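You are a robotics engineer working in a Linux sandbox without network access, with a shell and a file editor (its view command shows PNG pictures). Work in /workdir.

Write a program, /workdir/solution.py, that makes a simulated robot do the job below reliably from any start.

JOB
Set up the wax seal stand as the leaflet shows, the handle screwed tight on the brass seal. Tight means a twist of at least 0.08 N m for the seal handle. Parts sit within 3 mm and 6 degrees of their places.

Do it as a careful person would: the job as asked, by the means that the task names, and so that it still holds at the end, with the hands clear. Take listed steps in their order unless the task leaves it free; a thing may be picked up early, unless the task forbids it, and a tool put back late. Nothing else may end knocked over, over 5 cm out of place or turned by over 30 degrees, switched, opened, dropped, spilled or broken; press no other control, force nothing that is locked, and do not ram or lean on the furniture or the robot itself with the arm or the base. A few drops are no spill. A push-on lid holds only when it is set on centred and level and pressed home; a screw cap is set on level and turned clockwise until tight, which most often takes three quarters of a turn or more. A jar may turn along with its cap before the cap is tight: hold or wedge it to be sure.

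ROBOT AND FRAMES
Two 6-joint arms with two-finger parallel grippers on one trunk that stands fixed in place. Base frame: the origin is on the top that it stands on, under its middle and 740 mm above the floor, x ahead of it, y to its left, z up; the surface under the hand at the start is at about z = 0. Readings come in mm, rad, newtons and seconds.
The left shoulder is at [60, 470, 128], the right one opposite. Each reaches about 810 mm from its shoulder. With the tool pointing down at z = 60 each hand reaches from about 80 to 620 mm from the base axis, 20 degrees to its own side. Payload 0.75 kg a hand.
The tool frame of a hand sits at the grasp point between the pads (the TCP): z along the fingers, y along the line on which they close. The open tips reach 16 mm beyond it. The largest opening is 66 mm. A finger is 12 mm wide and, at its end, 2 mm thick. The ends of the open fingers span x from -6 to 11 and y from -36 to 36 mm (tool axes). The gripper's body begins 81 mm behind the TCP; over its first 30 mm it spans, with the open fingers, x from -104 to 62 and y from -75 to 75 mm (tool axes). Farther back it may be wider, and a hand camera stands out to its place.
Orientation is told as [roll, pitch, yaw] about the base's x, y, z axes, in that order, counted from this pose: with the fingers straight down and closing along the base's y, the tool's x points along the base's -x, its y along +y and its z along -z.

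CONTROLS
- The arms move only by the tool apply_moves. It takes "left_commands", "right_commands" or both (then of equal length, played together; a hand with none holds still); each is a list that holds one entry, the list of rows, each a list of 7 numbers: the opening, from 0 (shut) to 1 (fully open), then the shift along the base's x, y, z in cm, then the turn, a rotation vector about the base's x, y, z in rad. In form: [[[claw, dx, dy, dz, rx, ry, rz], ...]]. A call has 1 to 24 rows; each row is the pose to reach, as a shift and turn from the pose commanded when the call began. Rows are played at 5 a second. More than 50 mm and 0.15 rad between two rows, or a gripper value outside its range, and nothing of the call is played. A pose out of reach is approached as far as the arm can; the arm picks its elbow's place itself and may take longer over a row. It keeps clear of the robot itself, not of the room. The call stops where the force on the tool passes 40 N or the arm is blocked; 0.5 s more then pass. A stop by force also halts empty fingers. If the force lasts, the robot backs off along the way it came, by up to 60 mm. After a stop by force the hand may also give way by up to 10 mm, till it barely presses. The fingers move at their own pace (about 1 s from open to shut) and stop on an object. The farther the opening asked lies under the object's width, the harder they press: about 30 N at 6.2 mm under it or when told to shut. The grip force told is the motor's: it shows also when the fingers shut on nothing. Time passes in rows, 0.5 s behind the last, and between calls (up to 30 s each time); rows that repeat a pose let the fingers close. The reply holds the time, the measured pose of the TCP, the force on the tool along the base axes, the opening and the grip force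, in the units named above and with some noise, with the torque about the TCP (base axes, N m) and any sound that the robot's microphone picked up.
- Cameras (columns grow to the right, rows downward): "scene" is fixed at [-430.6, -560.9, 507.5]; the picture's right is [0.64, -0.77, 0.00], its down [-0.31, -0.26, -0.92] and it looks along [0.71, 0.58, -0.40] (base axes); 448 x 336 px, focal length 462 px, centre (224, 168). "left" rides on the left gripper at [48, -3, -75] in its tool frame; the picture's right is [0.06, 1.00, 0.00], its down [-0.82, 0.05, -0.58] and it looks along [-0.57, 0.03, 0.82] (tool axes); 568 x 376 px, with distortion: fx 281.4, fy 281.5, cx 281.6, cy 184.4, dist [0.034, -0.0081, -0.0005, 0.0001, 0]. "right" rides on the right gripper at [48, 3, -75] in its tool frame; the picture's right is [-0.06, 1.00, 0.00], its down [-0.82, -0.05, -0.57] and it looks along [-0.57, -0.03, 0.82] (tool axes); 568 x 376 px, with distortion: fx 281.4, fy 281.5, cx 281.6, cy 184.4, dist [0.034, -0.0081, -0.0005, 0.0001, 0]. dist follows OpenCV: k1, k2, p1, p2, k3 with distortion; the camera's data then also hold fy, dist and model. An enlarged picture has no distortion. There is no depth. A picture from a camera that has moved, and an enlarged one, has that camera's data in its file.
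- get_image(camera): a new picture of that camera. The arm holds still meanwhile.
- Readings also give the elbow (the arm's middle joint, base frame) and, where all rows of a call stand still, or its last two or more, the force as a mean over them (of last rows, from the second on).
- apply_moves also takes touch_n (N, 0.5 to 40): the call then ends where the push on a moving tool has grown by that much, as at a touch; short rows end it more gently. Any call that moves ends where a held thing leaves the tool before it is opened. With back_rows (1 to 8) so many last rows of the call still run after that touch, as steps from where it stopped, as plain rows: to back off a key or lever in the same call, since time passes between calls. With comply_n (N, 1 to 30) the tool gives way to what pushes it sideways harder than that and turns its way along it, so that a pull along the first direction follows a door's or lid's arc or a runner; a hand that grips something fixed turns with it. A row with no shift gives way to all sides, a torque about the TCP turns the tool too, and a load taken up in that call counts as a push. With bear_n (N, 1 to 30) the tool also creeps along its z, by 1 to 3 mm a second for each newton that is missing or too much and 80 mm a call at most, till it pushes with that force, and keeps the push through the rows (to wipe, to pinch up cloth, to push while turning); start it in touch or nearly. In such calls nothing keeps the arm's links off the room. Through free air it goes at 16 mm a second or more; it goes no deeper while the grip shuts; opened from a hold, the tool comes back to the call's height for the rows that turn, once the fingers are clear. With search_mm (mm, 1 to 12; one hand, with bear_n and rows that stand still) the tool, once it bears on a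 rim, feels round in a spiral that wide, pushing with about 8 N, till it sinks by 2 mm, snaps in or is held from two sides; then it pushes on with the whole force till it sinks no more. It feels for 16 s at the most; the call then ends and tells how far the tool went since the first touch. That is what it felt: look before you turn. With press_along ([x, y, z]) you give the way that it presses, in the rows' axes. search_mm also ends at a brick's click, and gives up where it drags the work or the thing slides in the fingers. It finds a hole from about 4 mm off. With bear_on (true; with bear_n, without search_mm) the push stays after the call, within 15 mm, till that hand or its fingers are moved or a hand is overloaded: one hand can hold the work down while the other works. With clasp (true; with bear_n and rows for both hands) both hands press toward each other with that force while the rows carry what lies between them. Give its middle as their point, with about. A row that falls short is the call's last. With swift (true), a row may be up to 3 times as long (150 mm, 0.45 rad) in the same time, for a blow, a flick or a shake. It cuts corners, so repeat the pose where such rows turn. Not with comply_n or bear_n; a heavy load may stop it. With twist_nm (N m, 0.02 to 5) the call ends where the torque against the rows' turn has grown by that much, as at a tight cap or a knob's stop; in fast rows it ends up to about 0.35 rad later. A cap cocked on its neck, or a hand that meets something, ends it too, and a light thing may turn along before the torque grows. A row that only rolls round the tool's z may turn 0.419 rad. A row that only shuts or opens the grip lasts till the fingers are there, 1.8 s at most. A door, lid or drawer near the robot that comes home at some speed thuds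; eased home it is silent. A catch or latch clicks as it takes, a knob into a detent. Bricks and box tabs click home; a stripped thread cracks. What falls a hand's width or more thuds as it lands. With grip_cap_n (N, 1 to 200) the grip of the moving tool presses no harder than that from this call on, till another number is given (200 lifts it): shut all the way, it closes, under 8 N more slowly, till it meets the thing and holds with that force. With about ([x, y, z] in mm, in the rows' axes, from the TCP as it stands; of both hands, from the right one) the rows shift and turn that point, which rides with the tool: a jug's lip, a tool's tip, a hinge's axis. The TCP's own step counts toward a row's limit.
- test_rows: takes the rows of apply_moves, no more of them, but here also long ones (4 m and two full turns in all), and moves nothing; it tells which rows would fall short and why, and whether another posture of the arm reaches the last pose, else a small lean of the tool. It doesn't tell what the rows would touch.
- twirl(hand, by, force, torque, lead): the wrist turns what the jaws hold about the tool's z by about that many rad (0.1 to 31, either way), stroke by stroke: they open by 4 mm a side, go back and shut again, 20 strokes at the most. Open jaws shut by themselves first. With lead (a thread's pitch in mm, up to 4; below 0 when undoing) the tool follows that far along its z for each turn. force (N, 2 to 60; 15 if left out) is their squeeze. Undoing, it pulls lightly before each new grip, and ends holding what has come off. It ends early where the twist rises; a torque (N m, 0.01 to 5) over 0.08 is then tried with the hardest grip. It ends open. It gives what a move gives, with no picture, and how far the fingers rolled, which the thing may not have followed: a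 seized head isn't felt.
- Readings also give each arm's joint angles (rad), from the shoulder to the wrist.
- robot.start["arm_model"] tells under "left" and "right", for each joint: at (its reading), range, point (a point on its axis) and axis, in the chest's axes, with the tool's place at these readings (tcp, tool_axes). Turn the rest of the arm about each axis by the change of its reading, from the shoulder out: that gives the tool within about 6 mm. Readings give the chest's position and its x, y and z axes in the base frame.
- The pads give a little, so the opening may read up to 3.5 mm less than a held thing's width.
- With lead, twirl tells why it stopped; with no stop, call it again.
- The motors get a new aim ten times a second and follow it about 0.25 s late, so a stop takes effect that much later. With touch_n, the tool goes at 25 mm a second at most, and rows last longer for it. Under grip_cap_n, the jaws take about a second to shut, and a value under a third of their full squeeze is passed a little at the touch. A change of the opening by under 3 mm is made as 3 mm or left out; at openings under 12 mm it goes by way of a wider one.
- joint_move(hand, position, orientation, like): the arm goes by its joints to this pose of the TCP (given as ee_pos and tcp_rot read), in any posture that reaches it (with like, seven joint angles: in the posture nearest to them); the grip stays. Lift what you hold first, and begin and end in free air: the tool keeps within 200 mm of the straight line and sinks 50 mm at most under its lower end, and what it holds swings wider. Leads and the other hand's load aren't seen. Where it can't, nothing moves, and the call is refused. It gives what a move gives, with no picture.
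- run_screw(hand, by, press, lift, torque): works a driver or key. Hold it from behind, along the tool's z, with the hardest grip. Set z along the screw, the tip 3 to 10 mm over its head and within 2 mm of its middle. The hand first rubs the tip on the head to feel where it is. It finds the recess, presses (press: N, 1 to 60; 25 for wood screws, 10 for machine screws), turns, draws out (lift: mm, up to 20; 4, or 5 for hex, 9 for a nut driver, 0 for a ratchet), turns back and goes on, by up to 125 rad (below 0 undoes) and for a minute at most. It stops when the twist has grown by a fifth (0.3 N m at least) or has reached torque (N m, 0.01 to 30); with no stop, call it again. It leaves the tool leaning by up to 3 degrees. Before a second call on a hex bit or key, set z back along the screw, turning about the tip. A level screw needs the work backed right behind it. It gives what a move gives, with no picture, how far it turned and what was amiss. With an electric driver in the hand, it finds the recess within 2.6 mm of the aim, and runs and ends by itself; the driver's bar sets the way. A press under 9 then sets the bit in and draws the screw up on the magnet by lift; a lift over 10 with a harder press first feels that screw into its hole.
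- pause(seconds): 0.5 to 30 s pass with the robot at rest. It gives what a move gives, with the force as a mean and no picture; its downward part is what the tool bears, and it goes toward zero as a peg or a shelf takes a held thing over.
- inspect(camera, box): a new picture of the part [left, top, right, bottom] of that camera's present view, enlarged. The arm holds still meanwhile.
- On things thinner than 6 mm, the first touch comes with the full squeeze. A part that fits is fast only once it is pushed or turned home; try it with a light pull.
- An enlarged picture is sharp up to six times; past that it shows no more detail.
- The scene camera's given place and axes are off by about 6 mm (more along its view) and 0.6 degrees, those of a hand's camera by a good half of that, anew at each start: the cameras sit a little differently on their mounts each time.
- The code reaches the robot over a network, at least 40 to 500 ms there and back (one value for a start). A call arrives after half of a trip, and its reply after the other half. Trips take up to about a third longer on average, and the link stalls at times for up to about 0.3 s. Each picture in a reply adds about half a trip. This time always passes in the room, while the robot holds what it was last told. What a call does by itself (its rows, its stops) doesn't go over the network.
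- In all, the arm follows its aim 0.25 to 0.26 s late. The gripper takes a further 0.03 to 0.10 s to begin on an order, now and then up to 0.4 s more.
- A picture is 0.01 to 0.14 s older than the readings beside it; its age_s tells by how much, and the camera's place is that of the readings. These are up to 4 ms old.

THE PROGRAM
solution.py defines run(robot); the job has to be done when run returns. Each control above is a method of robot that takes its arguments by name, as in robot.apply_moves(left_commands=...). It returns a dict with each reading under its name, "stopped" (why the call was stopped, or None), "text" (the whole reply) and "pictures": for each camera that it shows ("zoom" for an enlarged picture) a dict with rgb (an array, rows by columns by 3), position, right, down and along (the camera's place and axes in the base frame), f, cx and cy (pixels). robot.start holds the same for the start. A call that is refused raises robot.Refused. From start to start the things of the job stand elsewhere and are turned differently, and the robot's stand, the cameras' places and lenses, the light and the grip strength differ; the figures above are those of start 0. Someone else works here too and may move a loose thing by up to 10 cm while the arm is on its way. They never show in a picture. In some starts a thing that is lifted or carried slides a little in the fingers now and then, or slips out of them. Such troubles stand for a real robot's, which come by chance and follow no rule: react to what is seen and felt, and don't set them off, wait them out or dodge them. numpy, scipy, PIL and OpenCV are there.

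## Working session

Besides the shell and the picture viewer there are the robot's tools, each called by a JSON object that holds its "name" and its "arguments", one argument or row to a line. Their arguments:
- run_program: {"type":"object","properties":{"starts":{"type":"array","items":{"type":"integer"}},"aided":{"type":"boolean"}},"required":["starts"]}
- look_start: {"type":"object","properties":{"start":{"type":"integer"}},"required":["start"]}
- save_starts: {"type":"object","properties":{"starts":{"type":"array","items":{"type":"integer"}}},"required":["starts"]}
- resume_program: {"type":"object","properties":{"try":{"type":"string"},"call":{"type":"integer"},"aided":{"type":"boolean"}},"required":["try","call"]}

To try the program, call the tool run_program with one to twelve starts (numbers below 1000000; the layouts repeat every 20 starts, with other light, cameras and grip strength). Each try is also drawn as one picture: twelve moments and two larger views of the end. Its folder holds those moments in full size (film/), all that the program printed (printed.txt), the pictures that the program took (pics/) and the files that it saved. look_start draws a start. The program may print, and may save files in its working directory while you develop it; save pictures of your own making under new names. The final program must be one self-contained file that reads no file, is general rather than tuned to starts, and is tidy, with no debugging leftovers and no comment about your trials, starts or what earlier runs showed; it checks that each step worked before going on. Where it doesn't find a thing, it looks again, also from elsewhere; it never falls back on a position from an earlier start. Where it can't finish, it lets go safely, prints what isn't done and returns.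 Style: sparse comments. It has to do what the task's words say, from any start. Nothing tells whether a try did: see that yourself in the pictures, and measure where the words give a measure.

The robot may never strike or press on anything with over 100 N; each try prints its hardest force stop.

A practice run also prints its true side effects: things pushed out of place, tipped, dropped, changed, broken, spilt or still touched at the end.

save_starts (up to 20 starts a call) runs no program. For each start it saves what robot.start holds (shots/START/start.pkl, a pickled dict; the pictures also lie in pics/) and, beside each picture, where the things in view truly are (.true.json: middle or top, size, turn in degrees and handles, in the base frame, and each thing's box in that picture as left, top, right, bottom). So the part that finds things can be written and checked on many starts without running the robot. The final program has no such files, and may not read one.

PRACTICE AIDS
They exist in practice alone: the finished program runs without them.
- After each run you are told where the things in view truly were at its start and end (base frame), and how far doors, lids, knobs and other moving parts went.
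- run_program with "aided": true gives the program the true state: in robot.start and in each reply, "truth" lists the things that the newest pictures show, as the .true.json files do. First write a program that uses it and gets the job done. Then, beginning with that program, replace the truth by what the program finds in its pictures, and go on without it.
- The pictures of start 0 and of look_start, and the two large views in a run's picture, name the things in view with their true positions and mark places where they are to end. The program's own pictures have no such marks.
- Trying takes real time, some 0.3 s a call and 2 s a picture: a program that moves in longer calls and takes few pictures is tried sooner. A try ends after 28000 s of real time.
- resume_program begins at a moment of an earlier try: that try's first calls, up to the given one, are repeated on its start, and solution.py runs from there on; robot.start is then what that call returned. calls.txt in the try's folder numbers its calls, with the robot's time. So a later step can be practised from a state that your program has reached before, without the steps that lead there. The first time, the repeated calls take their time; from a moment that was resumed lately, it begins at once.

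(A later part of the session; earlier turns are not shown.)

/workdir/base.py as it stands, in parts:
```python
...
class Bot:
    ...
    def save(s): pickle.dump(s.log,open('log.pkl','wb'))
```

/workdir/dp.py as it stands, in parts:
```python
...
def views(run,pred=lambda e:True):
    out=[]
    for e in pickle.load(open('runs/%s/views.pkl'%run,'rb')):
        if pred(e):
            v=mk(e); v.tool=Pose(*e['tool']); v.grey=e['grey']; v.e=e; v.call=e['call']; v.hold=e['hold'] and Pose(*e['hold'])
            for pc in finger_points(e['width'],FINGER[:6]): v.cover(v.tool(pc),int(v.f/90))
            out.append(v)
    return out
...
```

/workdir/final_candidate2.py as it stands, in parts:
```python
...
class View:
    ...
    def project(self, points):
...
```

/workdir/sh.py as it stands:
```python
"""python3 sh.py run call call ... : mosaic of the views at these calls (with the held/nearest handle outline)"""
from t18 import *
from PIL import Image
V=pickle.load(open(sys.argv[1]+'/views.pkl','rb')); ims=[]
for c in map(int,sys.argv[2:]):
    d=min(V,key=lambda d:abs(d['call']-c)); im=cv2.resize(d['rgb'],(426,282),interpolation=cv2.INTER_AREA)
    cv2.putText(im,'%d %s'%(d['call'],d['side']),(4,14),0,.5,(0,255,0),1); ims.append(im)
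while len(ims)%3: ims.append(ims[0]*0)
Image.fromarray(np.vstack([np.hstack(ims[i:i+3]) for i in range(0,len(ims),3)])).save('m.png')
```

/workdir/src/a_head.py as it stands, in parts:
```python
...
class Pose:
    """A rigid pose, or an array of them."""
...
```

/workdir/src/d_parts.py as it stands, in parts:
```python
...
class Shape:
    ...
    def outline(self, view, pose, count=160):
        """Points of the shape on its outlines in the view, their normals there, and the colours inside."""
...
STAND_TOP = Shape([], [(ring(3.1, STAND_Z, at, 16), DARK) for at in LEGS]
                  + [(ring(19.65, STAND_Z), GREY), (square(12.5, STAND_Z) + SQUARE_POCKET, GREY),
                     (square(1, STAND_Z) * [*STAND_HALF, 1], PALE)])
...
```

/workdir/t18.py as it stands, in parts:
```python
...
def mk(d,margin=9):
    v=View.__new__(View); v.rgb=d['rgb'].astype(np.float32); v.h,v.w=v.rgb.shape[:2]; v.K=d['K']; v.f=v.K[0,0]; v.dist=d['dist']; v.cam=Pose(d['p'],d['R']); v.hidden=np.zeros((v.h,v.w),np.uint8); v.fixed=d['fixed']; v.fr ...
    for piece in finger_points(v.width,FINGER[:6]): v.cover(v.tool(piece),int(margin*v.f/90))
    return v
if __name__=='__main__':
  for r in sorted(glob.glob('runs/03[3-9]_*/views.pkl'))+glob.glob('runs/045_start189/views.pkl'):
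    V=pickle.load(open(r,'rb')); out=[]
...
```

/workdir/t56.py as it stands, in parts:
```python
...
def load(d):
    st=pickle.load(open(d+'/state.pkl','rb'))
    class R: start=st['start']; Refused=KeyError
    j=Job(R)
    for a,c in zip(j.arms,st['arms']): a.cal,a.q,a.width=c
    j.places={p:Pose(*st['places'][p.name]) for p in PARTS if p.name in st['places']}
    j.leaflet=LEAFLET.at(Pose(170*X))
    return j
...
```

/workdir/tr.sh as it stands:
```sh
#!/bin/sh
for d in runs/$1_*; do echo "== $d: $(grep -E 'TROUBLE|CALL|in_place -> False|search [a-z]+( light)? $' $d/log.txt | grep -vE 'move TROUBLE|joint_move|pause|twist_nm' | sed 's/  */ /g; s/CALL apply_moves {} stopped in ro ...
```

{"name": "run_program", "arguments": {
  "starts": [198,218,238,258,278,150,191,160,163,168]
}}

```text
start 198: the program ran to its end; ended at 1035 s after 576 calls; force stops 0; side effects: none; picture: runs/066_start198/film.png
truly, at the start (base frame, mm): tea light middle [422.0, 127.0, 15.0], turned -105.0 degrees; wax stove middle [417.0, -291.0, 35.0], turned -27.0 degrees; melting spoon middle [256.0, 81.0, 15.0], turned -179.0 degrees; brass seal middle [291.0, -245.0, 21.0], turned 4.0 degrees; seal handle middle [287.0, -413.0, 12.0], turned -138.0 degrees; marble stand middle [295.0, -75.0, 47.0], turned -90.0 degrees; wax seal stand leaflet middle [575.0, -127.0, 133.0], turned -91.0 degrees; wax seal board middle [315.0, -75.0, 10.0], turned -90.0 degrees; envelope pack middle [620.0, 415.0, 10.0], turned -83.0 degrees; jute twine middle [630.0, -505.0, 37.0], turned 90.0 degrees
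truly, at the end (base frame, mm): tea light middle [295.0, -75.0, 30.0], turned -144.0 degrees; wax stove middle [295.0, -75.0, 50.0], turned -1.0 degrees; melting spoon middle [295.0, -31.0, 80.0], turned -90.0 degrees; brass seal middle [295.0, -143.0, 36.0], turned -2.0 degrees; seal handle middle [295.0, -143.0, 75.0], turned -134.0 degrees; jute twine middle [630.0, -505.0, 37.0], turned 90.0 degrees; envelope pack middle [620.0, 415.0, 10.0], turned -83.0 degrees; marble stand middle [295.0, -75.0, 47.0], turned -90.0 degrees; wax seal stand leaflet middle [575.0, -127.0, 133.0], turned -91.0 degrees; wax seal board middle [315.0, -75.0, 10.0], turned -90.0 degrees

start 218: the program ran to its end; ended at 713 s after 449 calls; force stops 0; side effects: none; picture: runs/066_start218/film.png
truly, at the start (base frame, mm): tea light middle [422.0, 127.0, 15.0], turned -105.0 degrees; wax stove middle [417.0, -291.0, 35.0], turned -27.0 degrees; melting spoon middle [256.0, 81.0, 15.0], turned -179.0 degrees; brass seal middle [291.0, -245.0, 21.0], turned 4.0 degrees; seal handle middle [287.0, -413.0, 12.0], turned -138.0 degrees; marble stand middle [295.0, -75.0, 47.0], turned -90.0 degrees; wax seal board middle [315.0, -75.0, 10.0], turned -90.0 degrees; wax seal stand leaflet middle [575.0, -127.0, 133.0], turned -91.0 degrees
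truly, at the end (base frame, mm): tea light middle [295.0, -74.0, 30.0], turned -146.0 degrees; wax stove middle [295.0, -74.0, 50.0], turned 0.0 degrees; melting spoon middle [295.0, -31.0, 80.0], turned -90.0 degrees; brass seal middle [295.0, -143.0, 36.0], turned -2.0 degrees; seal handle middle [295.0, -143.0, 75.0], turned -135.0 degrees; envelope pack middle [620.0, 415.0, 10.0], turned -83.0 degrees; jute twine middle [630.0, -505.0, 37.0], turned 90.0 degrees; marble stand middle [295.0, -75.0, 47.0], turned -90.0 degrees; wax seal stand leaflet middle [575.0, -127.0, 133.0], turned -91.0 degrees; wax seal board middle [315.0, -75.0, 10.0], turned -90.0 degrees

start 238: the program ran to its end; ended at 845 s after 526 calls; force stops 0; side effects: none; picture: runs/066_start238/film.png
truly, at the start (base frame, mm): tea light middle [422.0, 127.0, 15.0], turned -105.0 degrees; wax stove middle [417.0, -291.0, 35.0], turned -27.0 degrees; melting spoon middle [256.0, 81.0, 15.0], turned -179.0 degrees; brass seal middle [291.0, -245.0, 21.0], turned 4.0 degrees; seal handle middle [287.0, -413.0, 12.0], turned -138.0 degrees; marble stand middle [295.0, -75.0, 47.0], turned -90.0 degrees; wax seal board middle [315.0, -75.0, 10.0], turned -90.0 degrees; jute twine middle [630.0, -505.0, 37.0], turned 90.0 degrees; wax seal stand leaflet middle [575.0, -127.0, 133.0], turned -91.0 degrees
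truly, at the end (base frame, mm): tea light middle [295.0, -75.0, 30.0], turned -144.0 degrees; wax stove middle [295.0, -75.0, 50.0], turned 0.0 degrees; melting spoon middle [295.0, -31.0, 80.0], turned -90.0 degrees; brass seal middle [295.0, -143.0, 36.0], turned -2.0 degrees; seal handle middle [295.0, -143.0, 75.0], turned -143.0 degrees; jute twine middle [630.0, -505.0, 37.0], turned 90.0 degrees; envelope pack middle [620.0, 415.0, 10.0], turned -83.0 degrees; marble stand middle [295.0, -75.0, 47.0], turned -90.0 degrees; wax seal stand leaflet middle [575.0, -127.0, 133.0], turned -91.0 degrees; wax seal board middle [315.0, -75.0, 10.0], turned -90.0 degrees

start 258: the program ran to its end; ended at 1871 s after 580 calls; force stops 0; side effects: none; picture: runs/066_start258/film.png
truly, at the start (base frame, mm): tea light middle [422.0, 127.0, 15.0], turned -105.0 degrees; wax stove middle [417.0, -291.0, 35.0], turned -27.0 degrees; melting spoon middle [256.0, 81.0, 15.0], turned -179.0 degrees; brass seal middle [291.0, -245.0, 21.0], turned 4.0 degrees; seal handle middle [287.0, -413.0, 12.0], turned -138.0 degrees; marble stand middle [295.0, -75.0, 47.0], turned -90.0 degrees; wax seal board middle [315.0, -75.0, 10.0], turned -90.0 degrees; wax seal stand leaflet middle [575.0, -127.0, 133.0], turned -91.0 degrees
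truly, at the end (base frame, mm): tea light middle [294.0, -108.0, 30.0], turned -145.0 degrees; wax stove middle [294.0, -107.0, 50.0], turned 1.0 degrees; melting spoon middle [293.0, -20.0, 75.0], turned -84.0 degrees; brass seal middle [291.0, -245.0, 21.0], turned 4.0 degrees; seal handle middle [287.0, -413.0, 12.0], turned -138.0 degrees; marble stand middle [294.0, -108.0, 47.0], turned -89.0 degrees; jute twine middle [630.0, -505.0, 37.0], turned 90.0 degrees; wax seal stand leaflet middle [575.0, -127.0, 133.0], turned -91.0 degrees; wax seal board middle [315.0, -75.0, 10.0], turned -90.0 degrees
EXC Lost('no way was found to take the tea light')
['the tea light is not in its place', 'the stove is not in its place', 'the spoon is not in its place', 'the seal is not in its place', 'the handle is not in its place', 'the handle is not screwed tight']

start 278: the program ran to its end; ended at 824 s after 491 calls; force stops 0; side effects: none; picture: runs/066_start278/film.png
truly, at the start (base frame, mm): tea light middle [422.0, 127.0, 15.0], turned -105.0 degrees; wax stove middle [417.0, -291.0, 35.0], turned -27.0 degrees; melting spoon middle [256.0, 82.0, 15.0], turned -179.0 degrees; brass seal middle [291.0, -245.0, 21.0], turned 4.0 degrees; seal handle middle [287.0, -413.0, 12.0], turned -138.0 degrees; marble stand middle [295.0, -75.0, 47.0], turned -90.0 degrees; wax seal board middle [315.0, -75.0, 10.0], turned -90.0 degrees; wax seal stand leaflet middle [575.0, -127.0, 133.0], turned -91.0 degrees
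truly, at the end (base frame, mm): tea light middle [295.0, -75.0, 30.0], turned -155.0 degrees; wax stove middle [295.0, -76.0, 50.0], turned 0.0 degrees; melting spoon middle [295.0, -32.0, 80.0], turned -90.0 degrees; brass seal middle [295.0, -143.0, 36.0], turned -2.0 degrees; seal handle middle [295.0, -143.0, 75.0], turned -128.0 degrees; jute twine middle [630.0, -505.0, 37.0], turned 90.0 degrees; marble stand middle [295.0, -75.0, 47.0], turned -90.0 degrees; wax seal stand leaflet middle [575.0, -127.0, 133.0], turned -91.0 degrees; wax seal board middle [315.0, -75.0, 10.0], turned -90.0 degrees

start 150: the program ran to its end; ended at 921 s after 609 calls; force stops 0; side effects: none; picture: runs/066_start150/film.png
truly, at the start (base frame, mm): wax stove middle [299.0, -62.0, 35.0], turned 71.0 degrees; melting spoon middle [77.0, 245.0, 12.0], turned 38.0 degrees; brass seal middle [271.0, -232.0, 21.0], turned -155.0 degrees; seal handle middle [96.0, -65.0, 18.0], turned 66.0 degrees; wax seal stand leaflet middle [469.0, 151.0, 133.0], turned -93.0 degrees; marble stand middle [195.0, 25.0, 47.0], turned -90.0 degrees; wax seal board middle [215.0, 25.0, 10.0], turned -90.0 degrees; jute twine middle [530.0, -405.0, 37.0], turned 90.0 degrees; envelope pack middle [520.0, 515.0, 10.0], turned -83.0 degrees
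truly, at the end (base frame, mm): tea light middle [195.0, 25.0, 30.0], turned -118.0 degrees; wax stove middle [195.0, 24.0, 50.0], turned 90.0 degrees; melting spoon middle [195.0, 68.0, 80.0], turned -90.0 degrees; brass seal middle [195.0, -43.0, 36.0], turned 178.0 degrees; seal handle middle [195.0, -43.0, 75.0], turned 132.0 degrees; jute twine middle [530.0, -405.0, 37.0], turned 90.0 degrees; wax seal stand leaflet middle [469.0, 151.0, 133.0], turned -93.0 degrees; envelope pack middle [520.0, 515.0, 10.0], turned -83.0 degrees; marble stand middle [195.0, 25.0, 47.0], turned -90.0 degrees; wax seal board middle [215.0, 25.0, 10.0], turned -90.0 degrees

start 191: the program ran to its end; ended at 647 s after 457 calls; force stops 0; side effects: none; picture: runs/066_start191/film.png
truly, at the start (base frame, mm): tea light middle [369.0, -92.0, 15.0], turned -30.0 degrees; wax stove middle [341.0, -221.0, 35.0], turned -157.0 degrees; melting spoon middle [357.0, 219.0, 11.0], turned 5.0 degrees; brass seal middle [162.0, 113.0, 21.0], turned -104.0 degrees; seal handle middle [238.0, -200.0, 20.0], turned -27.0 degrees; marble stand middle [245.0, -25.0, 47.0], turned -90.0 degrees; wax seal board middle [265.0, -25.0, 10.0], turned -90.0 degrees; wax seal stand leaflet middle [545.0, -77.0, 133.0], turned -91.0 degrees
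truly, at the end (base frame, mm): tea light middle [244.0, -25.0, 30.0], turned -34.0 degrees; wax stove middle [245.0, -25.0, 50.0], turned -90.0 degrees; melting spoon middle [246.0, 18.0, 80.0], turned -90.0 degrees; brass seal middle [245.0, -93.0, 36.0], turned -92.0 degrees; seal handle middle [245.0, -93.0, 75.0], turned 135.0 degrees; jute twine middle [580.0, -455.0, 37.0], turned 90.0 degrees; envelope pack middle [570.0, 465.0, 10.0], turned -83.0 degrees; wax seal stand leaflet middle [545.0, -77.0, 133.0], turned -91.0 degrees; marble stand middle [245.0, -25.0, 47.0], turned -90.0 degrees; wax seal board middle [265.0, -25.0, 10.0], turned -90.0 degrees

start 160: the program ran to its end; ended at 710 s after 433 calls; force stops 0; side effects: none; picture: runs/066_start160/film.png
truly, at the start (base frame, mm): tea light middle [281.0, -31.0, 15.0], turned 124.0 degrees; wax stove middle [317.0, -195.0, 35.0], turned -108.0 degrees; melting spoon middle [261.0, 190.0, 11.0], turned 158.0 degrees; brass seal middle [103.0, -192.0, 21.0], turned 160.0 degrees; seal handle middle [158.0, -219.0, 20.0], turned 135.0 degrees; marble stand middle [195.0, -75.0, 47.0], turned -90.0 degrees; wax seal board middle [215.0, -75.0, 10.0], turned -90.0 degrees; wax seal stand leaflet middle [481.0, -130.0, 133.0], turned -92.0 degrees; jute twine middle [530.0, -505.0, 37.0], turned 90.0 degrees
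truly, at the end (base frame, mm): tea light middle [195.0, -76.0, 30.0], turned 141.0 degrees; wax stove middle [195.0, -76.0, 50.0], turned -90.0 degrees; melting spoon middle [195.0, -32.0, 80.0], turned -90.0 degrees; brass seal middle [195.0, -143.0, 36.0], turned 88.0 degrees; seal handle middle [195.0, -143.0, 75.0], turned 157.0 degrees; jute twine middle [530.0, -505.0, 37.0], turned 90.0 degrees; wax seal stand leaflet middle [481.0, -130.0, 133.0], turned -92.0 degrees; marble stand middle [195.0, -75.0, 47.0], turned -90.0 degrees; wax seal board middle [215.0, -75.0, 10.0], turned -90.0 degrees

start 163: the program ran to its end; ended at 780 s after 537 calls; force stops 0; side effects: none; picture: runs/066_start163/film.png
truly, at the start (base frame, mm): tea light middle [290.0, 8.0, 15.0], turned -75.0 degrees; wax stove middle [281.0, -138.0, 35.0], turned 162.0 degrees; melting spoon middle [241.0, 254.0, 15.0], turned 14.0 degrees; brass seal middle [125.0, -185.0, 21.0], turned -173.0 degrees; seal handle middle [300.0, -233.0, 17.0], turned -90.0 degrees; wax seal stand leaflet middle [480.0, 91.0, 133.0], turned -86.0 degrees; marble stand middle [195.0, 25.0, 47.0], turned -90.0 degrees; wax seal board middle [215.0, 25.0, 10.0], turned -90.0 degrees; jute twine middle [530.0, -405.0, 37.0], turned 90.0 degrees
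truly, at the end (base frame, mm): tea light middle [195.0, 25.0, 30.0], turned -70.0 degrees; wax stove middle [195.0, 25.0, 50.0], turned 180.0 degrees; melting spoon middle [195.0, 69.0, 80.0], turned -90.0 degrees; brass seal middle [195.0, -43.0, 36.0], turned 178.0 degrees; seal handle middle [195.0, -43.0, 75.0], turned -139.0 degrees; jute twine middle [530.0, -405.0, 37.0], turned 90.0 degrees; envelope pack middle [520.0, 515.0, 10.0], turned -83.0 degrees; wax seal stand leaflet middle [480.0, 91.0, 133.0], turned -86.0 degrees; marble stand middle [195.0, 25.0, 47.0], turned -90.0 degrees

start 168: the program ran to its end; ended at 1127 s after 628 calls; force stops 0; side effects: none; picture: runs/066_start168/film.png
truly, at the start (base frame, mm): tea light middle [211.0, 230.0, 15.0], turned -34.0 degrees; wax stove middle [295.0, 29.0, 35.0], turned -71.0 degrees; melting spoon middle [121.0, 265.0, 14.0], turned -84.0 degrees; brass seal middle [124.0, -45.0, 21.0], turned 139.0 degrees; seal handle middle [130.0, -195.0, 20.0], turned -64.0 degrees; wax seal stand leaflet middle [481.0, 107.0, 133.0], turned -82.0 degrees; marble stand middle [195.0, 25.0, 47.0], turned -90.0 degrees; wax seal board middle [215.0, 25.0, 10.0], turned -90.0 degrees; jute twine middle [530.0, -405.0, 37.0], turned 90.0 degrees; envelope pack middle [520.0, 515.0, 10.0], turned -83.0 degrees
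truly, at the end (base frame, mm): tea light middle [195.0, 26.0, 30.0], turned -30.0 degrees; wax stove middle [195.0, 26.0, 50.0], turned -90.0 degrees; melting spoon middle [195.0, 69.0, 80.0], turned -90.0 degrees; brass seal middle [195.0, -43.0, 36.0], turned 178.0 degrees; seal handle middle [195.0, -43.0, 75.0], turned -104.0 degrees; jute twine middle [530.0, -405.0, 37.0], turned 90.0 degrees; wax seal stand leaflet middle [481.0, 107.0, 133.0], turned -82.0 degrees; marble stand middle [195.0, 25.0, 47.0], turned -90.0 degrees; wax seal board middle [215.0, 25.0, 10.0], turned -90.0 degrees
```

```bash
cd /workdir && ./tr.sh 066 70 6; n=$(grep -an 'plan -> spoon' runs/066_start258/log.txt | head -1 | cut -d: -f1); sed -n "$n,+60p" runs/066_start258/log.txt | grep -v 'roll\|find ->' | sed 's/  */ /g' | cut -c1-150
```

```text
== runs/066_start150:  85 take TROUBLE the stove was not gripped| 111 search stove |
== runs/066_start160: 
== runs/066_start163: 
== runs/066_start168:  334 (right hand): the held thing left the tool; the commanded pose is| 334 set_down TROUBLE a move was stopped: stopped in row 5 (right hand| 347 search handle | 368 (right hand): the held thing left the tool; the commanded pose is| 368 set_down TROUBLE a move was stopped: stopped in row 5 (right hand| 382 search handle |
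== runs/066_start191: 
== runs/066_start198:  100 search TROUBLE the handle was not found| 255 (right hand): the held thing left the tool; the commanded pose is| 255 seat TROUBLE a move was stopped: stopped in row 7 (right hand): t| 264 search seal | 275 search seal |
== runs/066_start218: 
== runs/066_start238: 
== runs/066_start258:  175 in_place -> False spoon miss [ 2.65 1.74 11.03 0.38 5.85 0.08]| 194 search spoon | 235 search spoon | 309 search TROUBLE the spoon was not found| 309 reach_for TROUBLE the spoon was not found| 321 in_place -> False stove miss [ 0.05 0.08 -0.27 -0.01 0.17 0.12]|
== runs/066_start278: 
 118 plan -> spoon right grasp [-31.07 156.37 26.44] [-174.6 0.4 -21.1] lean 14 goal [ 0. 0. 82.3] [ 0. 0. 90.] True
 122 follow seal 2 [18.4 86.93 30. ] [ 0. -0. 90.] moved [-0.21 -0.23 0. 0.02 0. -0. ] 0.26
 122 measure -> seal [ 7.51 90.31 50.23] [ 0.5 122.9 -20.3] tilt 122 0.55
 122 notice -> True
 122 plan -> spoon right grasp [-31.07 156.37 26.44] [-174.6 0.4 -21.1] lean 14 goal [ 0. 0. 82.3] [ 0. 0. 90.] True
 123 refix [-0.07 1.01 0.53 0.11 -0.09 0.03] resid [ 0.05 -0.52 -0.05 0.07 0.01 -0.02] sd [0.12 0.15 0.07]
 127 follow spoon 3 [-81.83 156.59 21.5 ] [-0.9 4.2 0.6] moved [-0.22 0.1 -0.06 -4.99 0.01 0.35] 0.88
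 127 measure -> spoon [-81.83 156.59 21.5 ] [-0.9 4.2 0.6] tilt 4 0.88
 127 take right spoon 
 128 grip -> 21.5 21.7
 129 straight -> err [-0.31 1.3 3.16] F [ -6.8 -29.6 -3.5] 
 130 straight -> err [ 1.2 -0.52 0.6 ] F [0.5 5. 5.4] 
 131 straight -> err [ 0.84 -1.69 -2.52] F [-2.7 -7.5 3.1] 
 132 straight -> err [-0.06 0.94 -0.57] F [ 8.2 27.2 -1. ] 
 133 grip -> 0 11.6
 134 straight -> err [-0.63 -0.85 -3.17] F [ 0.2 0.9 -7.5] 
 136 gripped -> spoon* [ 0.01 -0.14 -0.41 -3.39 -0.02 -0.84] 0.82
 136 check_hold -> spoon part [-82.31 156.26 33.24] [-4.9 4.5 0.9] stand [ 0.23 0.36 -0. ] [0. 0. 0.]
 136 seat right 
 142 gripped -> spoon [-0.4 -0.21 1.38 -2.95 1.39 -0.81] 0.86
 142 check_hold -> spoon part [ -0.35 1.78 112.32] [-1.6 -3.2 90. ] stand [ 0.23 0.36 -0. ] [0. 0. 0.]
 143 straight -> err [-0.2 -1.26 -0.74] F [-10.3 -15.1 -3.3] 
 144 straight -> err [-0.01 -1.28 0.06] F [1. 0.1 4.2] 
 146 gripped -> spoon [-0.06 -0.09 -0.01 -2.08 -0.12 -0.58] 0.87
 146 check_hold -> spoon part [ 0.27 -1.16 100.34] [-2.1 -1.8 90. ] stand [ 0.23 0.36 -0. ] [0. 0. 0.]
 147 straight -> err [1.7 0.18 0.82] F [-10.9 -12.8 -3.3] 
 148 straight -> err [ 1.06 -0.61 -0.11] F [ 8.7 10.4 5.7] 
 149 straight -> err [ 0.84 -0.6 0.84] F [-1.9 -4.3 1.1] 
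 150 straight -> err [1.09 0.51 1.22] F [ 8. 5.2 12.9] 
 151 straight -> err [-3.73 1.58 0.11] F [ 0.7 -1.2 -8.4] 
 152 straight -> err [-1.29 -0.63 -0.37] F [1.2 3.8 5.6] 
 153 straight -> err [-0.42 0.08 0.89] F [ -9.5 -13.6 -0.9] 
 154 straight -> err [ 0.37 0.39 -0.28] F [1.6 2.6 5.6] 
 155 straight -> err [-0.94 1.42 2.43] F [4.5 9.8 9.7] 
 157 gripped -> spoon [-0.05 0.02 0.07 0.87 0.03 0.28] 0.85
 157 check_hold -> spoon part [-0.05 2.31 91.06] [ 1.6 -0.1 90.2] stand [ 0.23 0.36 -0. ] [0. 0. 0.]
 158 straight -> err [0.11 3.67 7.33] F [ 5.5 11.4 13. ] 
 158 let_go right
 159 grip -> 21.5 21.4
 160 straight -> err [ 1.35 -4.28 -5.58] F [-0.8 1.2 -7.7] 
 161 straight -> err [ 1.07 -0.59 -0.92] F [ 0.5 0.9 -9. ] 
 163 fit spoon moved [ 0.17 0.08 -0.18 0.11 0.01 0.03] 0.23
 167 fit spoon moved [ 0.23 0.15 -0.1 -0.07 0.01 0.19] 0.20
 167 measure_stand -> [ 0.23 0.36 -0. ] [0. 0. 0.]
 171 fit spoon moved [ 0.08 0.11 -0.12 -0.08 0. 0.08] 0.17
 171 measure_stand -> [ 0.23 0.36 -0. ] [0. 0. 0.]
 175 fit spoon moved [ 0.05 0.06 -0.26 -0. -0.04 0.03] 0.17
 175 measure_stand -> [-1.82 -0.49 -0. ] [0. 0. 1.]
 175 in_place -> False spoon miss [ 2.65 1.74 11.03 0.38 5.85 0.08]
```

```bash
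cd /workdir && head -40 runs/066_start258/log.txt | grep -a 'find ->\|measure ->\|plan\|base' | sed 's/  */ /g' | cut -c1-150;  n=$(grep -an 'in_place -> False spoon' runs/066_start258/log.txt | head -1 | cut -d: -f1); sed -n "$n,+45p" runs/066_start258/log.txt | grep -v 'roll\|follow' | sed 's/  */ /g' | cut -c1-130; python3 sh.py runs/066_start258 156 157 163 167 171 175 181 184 190
```

```text
 20 find_fingers -> True [-0.82 -2.5 -0.51] base [-299.7 73.86 -0.51] grey [1.07 1.01 0.92]
 34 find_fingers -> True [2.58 1.31 0.05] base [-291.43 75.66 -0.16] grey [1.03 1.01 0.96]
 34 find -> tea light [127.04 202.41 7.97] [ 0. 0. -7.5] 0.70
 34 find -> stove [ 121.65 -215.76 7.75] [ 0. 0. 62.8] 0.69
 34 find -> spoon [-81.62 156.49 21.56] [4.2 4.2 0.4] 0.72
 34 find -> seal [ -4.1 -169.91 7.99] [-0. -0. 3.7] 0.77
 34 find -> handle [ -31.16 -313.34 8.22] [ 34.2 79.1 -37.5] 0.61
 34 plan -> tea light left grasp [121.82 203.1 28.31] [177.9 -11.6 18.7] lean 12 goal [ 0. 0. 23.] [ 0. 0. -40.] True
 38 find -> tea light [127.26 201.85 9.1 ] [-3. 1.1 2.4] 0.67
 38 find -> seal [-64.6 7.96 12.59] [ 14.2 10.7 -22.7] 0.32
 38 find -> handle [-38.75 177.18 15.94] [ 7.8 83.9 -8.9] 0.35
 41 find -> tea light [127.36 202.26 8.01] [0. 0. 1.1] 0.56
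 42 measure -> tea light [127.58 202.26 7.99] [-0. -0. 0.2] tilt 0 0.79
 175 in_place -> False spoon miss [ 2.65 1.74 11.03 0.38 5.85 0.08]
 175 move spoon
 175 reach_for spoon
 175 plan -> spoon right grasp [ 0.82 53.13 103.36] [-120.2 -122. -0.5] lean 9 goal [ 0. 0. 82.3] [ 0. 0. 90.] True
 176 grip -> 66.0 66.0
 178 find -> spoon [17.89 -0.39 54.17] [-14.3 4.3 91. ] 0.35
 178 find -> seal [ -3.84 -170.02 8. ] [-0. -0. 4.1] 0.75
 179 measure -> seal [ -3.94 -169.47 8.01] [-0. -0. 3.7] tilt 0 0.82
 179 notice -> True
 179 plan -> spoon right grasp [ 0.82 53.13 103.36] [-120.2 -122. -0.5] lean 9 goal [ 0. 0. 82.3] [ 0. 0. 90.] True
 180 find -> spoon [26.87 -6.47 43.45] [-2.4 -4. 99. ] 0.35
 183 find -> spoon [ 0.06 4.88 66.71] [-12.7 20.6 94.8] 0.50
 183 find -> handle [-12.28 115.91 32.26] [ 60.4 58.9 -75.4] 0.38
 184 measure -> spoon [ 0.41 6.94 70.34] [112.2 123. -35. ] tilt 154 0.40
 185 grip -> 66.0 66.0
 190 find -> spoon [33.09 16.3 44.57] [-11.7 -6.7 96.8] 0.38
 190 find -> seal [11.87 59.59 30. ] [ 0. 0. 14.4] 0.38
 190 find -> handle [ 22.96 139.09 34.79] [ 61.8 61.8 -73.3] 0.33
 193 find -> spoon [11.21 8. 62.74] [-24. 3.7 92.6] 0.50
 193 find -> seal [ -7.3 -142.84 10.95] [ 11.5 5.9 -77.1] 0.42
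 194 measure -> spoon [ 8.94 9.05 67.3 ] [-25.6 6.5 107.7] tilt 23 0.23
 194 search spoon 
 197 find -> spoon [ 3.22 -7.86 59.75] [-11.4 10.2 94.8] 0.45
 198 measure -> spoon [ 3.2 -5.83 62.01] [-12. 11.7 94.3] tilt 15 0.44
 200 find -> spoon [-21.84 -27.41 49.57] [-2.2 10.8 99. ] 0.40
 201 measure -> spoon [-21.1 -25.62 51.36] [-2.1 13.1 99.6] tilt 12 0.47
 206 find -> spoon [-22.84 65.46 34.19] [115.2 132.5 -5.4] 0.45
 207 measure -> spoon [-23.3 64.89 32.84] [118.1 133.4 -3. ] tilt 177 0.29
 211 find -> spoon [20.62 -1.78 58.26] [-13.3 6.8 90.1] 0.45
 212 measure -> spoon [18.57 0.19 60.58] [-15.6 9.9 87.4] tilt 17 0.43
 216 find -> spoon [28.39 40.24 44.5 ] [ 0.3 12.6 89.7] 0.38
 217 measure -> spoon [29.48 41.91 43.82] [-6.7 -2.1 95.3] tilt 6 0.35
 221 find -> spoon [ -3.9 -176.67 12.78] [ 58.6 -161.4 -21.6] 0.46
 222 measure -> spoon [ -5.08 -175.25 13.48] [ 64.2 -156.4 -23.2] tilt 162 0.34
 226 find -> spoon [-4.36 65.76 44. ] [ -9.8 2.1 117.4] 0.48
 227 measure -> spoon [-5.34 66.56 42.87] [ 0.9 -0.4 115.3] tilt 1 0.51
```

View /workdir/m.png

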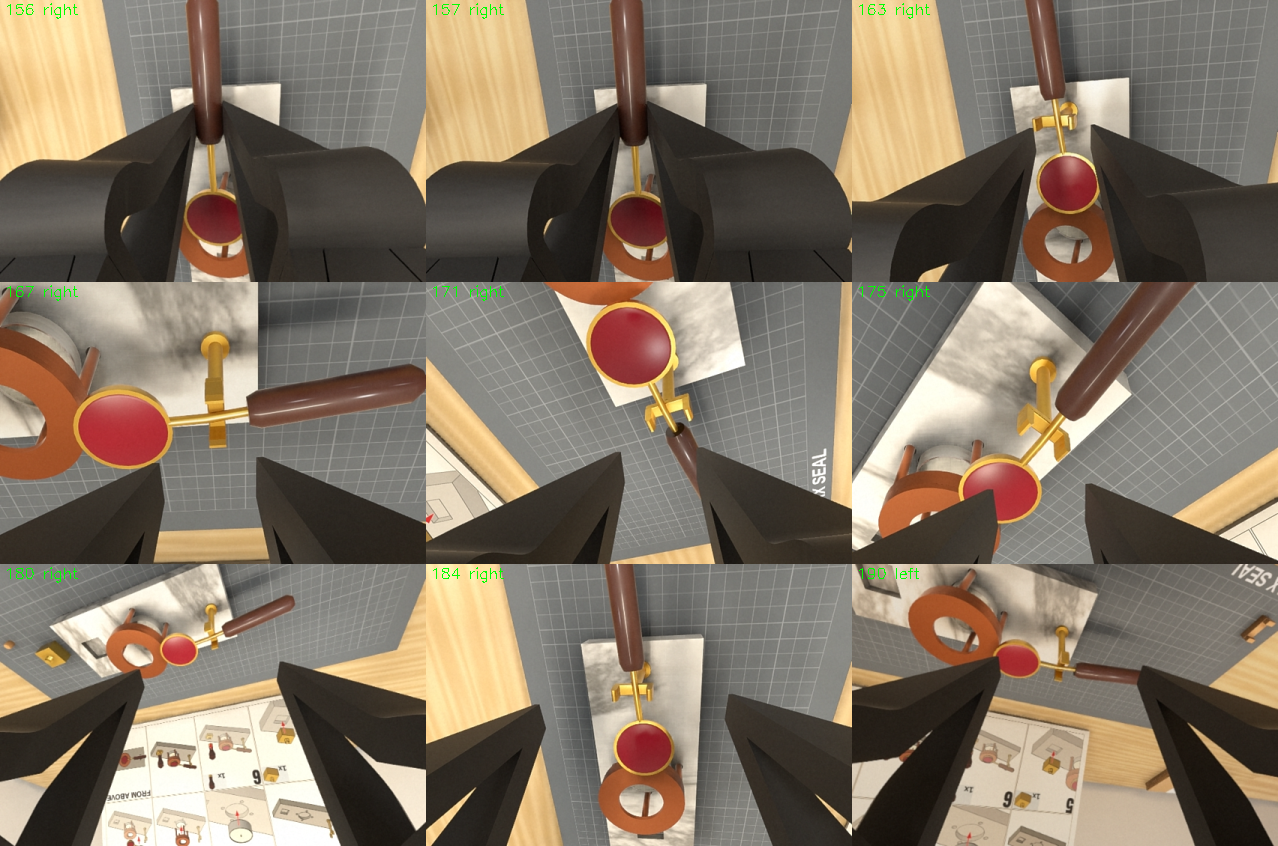

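```bash
cd /workdir && cat > t59.py <<'E'
from t18 import *
from PIL import Image
V=pickle.load(open(sys.argv[1]+'/views.pkl','rb')); ims=[]
for d in V:
    if int(sys.argv[2])<=d['call']<=int(sys.argv[3]) and d['K'][0,0]<400:
        v=mk(d,1); im=d['rgb'].copy()
        for u in v.project(STAND_TOP.outline(v,Pose(),400)[0]): cv2.circle(im,tuple(int(round(x)) for x in u),1,(0,255,0),-1)
        im=cv2.resize(im,(426,282),interpolation=cv2.INTER_AREA); cv2.putText(im,'%d %s'%(d['call'],d['side']),(4,14),0,.5,(0,255,0),1); ims.append(im)
while len(ims)%3: ims.append(ims[0]*0)
Image.fromarray(np.vstack([np.hstack(ims[i:i+3]) for i in range(0,len(ims),3)])).save('m.png')
E
python3 t59.py runs/066_start258 110 146; grep -aE '^ *(11[0-9]|12[0-2]) ' runs/066_start258/log.txt | sed 's/  */ /g' | cut -c1-130; sed -n '112,143p' runs/066_start258/calls.txt | cut -c1-60 | tr '\n' ';'
```

```text
 110 straight -> err [-0.29 0.48 -0.95] F [3.5 3.2 4.4] 
 112 gripped -> stove [-0.03 0. -0.03 0.01 0. 0.29] 0.71
 112 check_hold -> stove part [-0.51 0.25 25.14] [-0.1 0.2 90.1] stand [ 0.23 0.36 -0. ] [0. 0. 0.]
 113 straight -> err [-0.93 -0.25 0.14] F [1.4 1.8 8. ] 
 113 let_go right
 114 grip -> 67 65.6
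 115 straight -> err [ 1.58 -0.29 0.78] F [-0.4 -1.6 -7.5] 
 116 straight -> err [-0.02 0.32 -1.24] F [ 0.3 -0.1 -8.5] 
 118 fit stove moved [-0.86 -0.32 -0.08 0. 0.22 0.13] 0.76
 118 in_place -> True stove miss [-0.86 -0.32 -0.08 0. 0.22 0.13]
 118 move spoon
 118 reach_for spoon
 118 plan -> spoon right grasp [-31.07 156.37 26.44] [-174.6 0.4 -21.1] lean 14 goal [ 0. 0. 82.3] [ 0. 0. 90.] True
 121 find -> seal [18.61 87.16 30. ] [-0. 0. 90.] 0.62
 122 follow seal 2 [18.4 86.93 30. ] [ 0. -0. 90.] moved [-0.21 -0.23 0. 0.02 0. -0. ] 0.26
 122 measure -> seal [ 7.51 90.31 50.23] [ 0.5 122.9 -20.3] tilt 122 0.55
 122 notice -> True
 122 plan -> spoon right grasp [-31.07 156.37 26.44] [-174.6 0.4 -21.1] lean 14 goal [ 0. 0. 82.3] [ 0. 0. 90.] True
112 182.0 s inspect;113 183.9 s apply_moves;114 185.1 s apply_moves;115 186.9 s apply_moves;116 188.5 s apply_moves;117 188.6 s get_image;118 188.9 s inspect;119 192.7 s apply_moves;120 194.6 s apply_moves;121 194.6 s get_image;122 195.9 s inspect;123 203.5 s get_image;124 210.1 s apply_moves;125 211.1 s apply_moves;126 211.2 s get_image;127 215.3 s inspect;128 217.1 s apply_moves;129 218.7 s apply_moves;130 220.1 s apply_moves;131 221.1 s apply_moves;132 222.5 s apply_moves;133 223.7 s apply_moves;134 225.3 s apply_moves;135 225.4 s get_image;136 225.7 s inspect;137 230.6 s apply_moves;138 236.2 s apply_moves;139 239.8 s apply_moves;140 240.9 s apply_moves;141 240.9 s get_image;142 241.2 s inspect;143 243.1 s apply_moves;
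```

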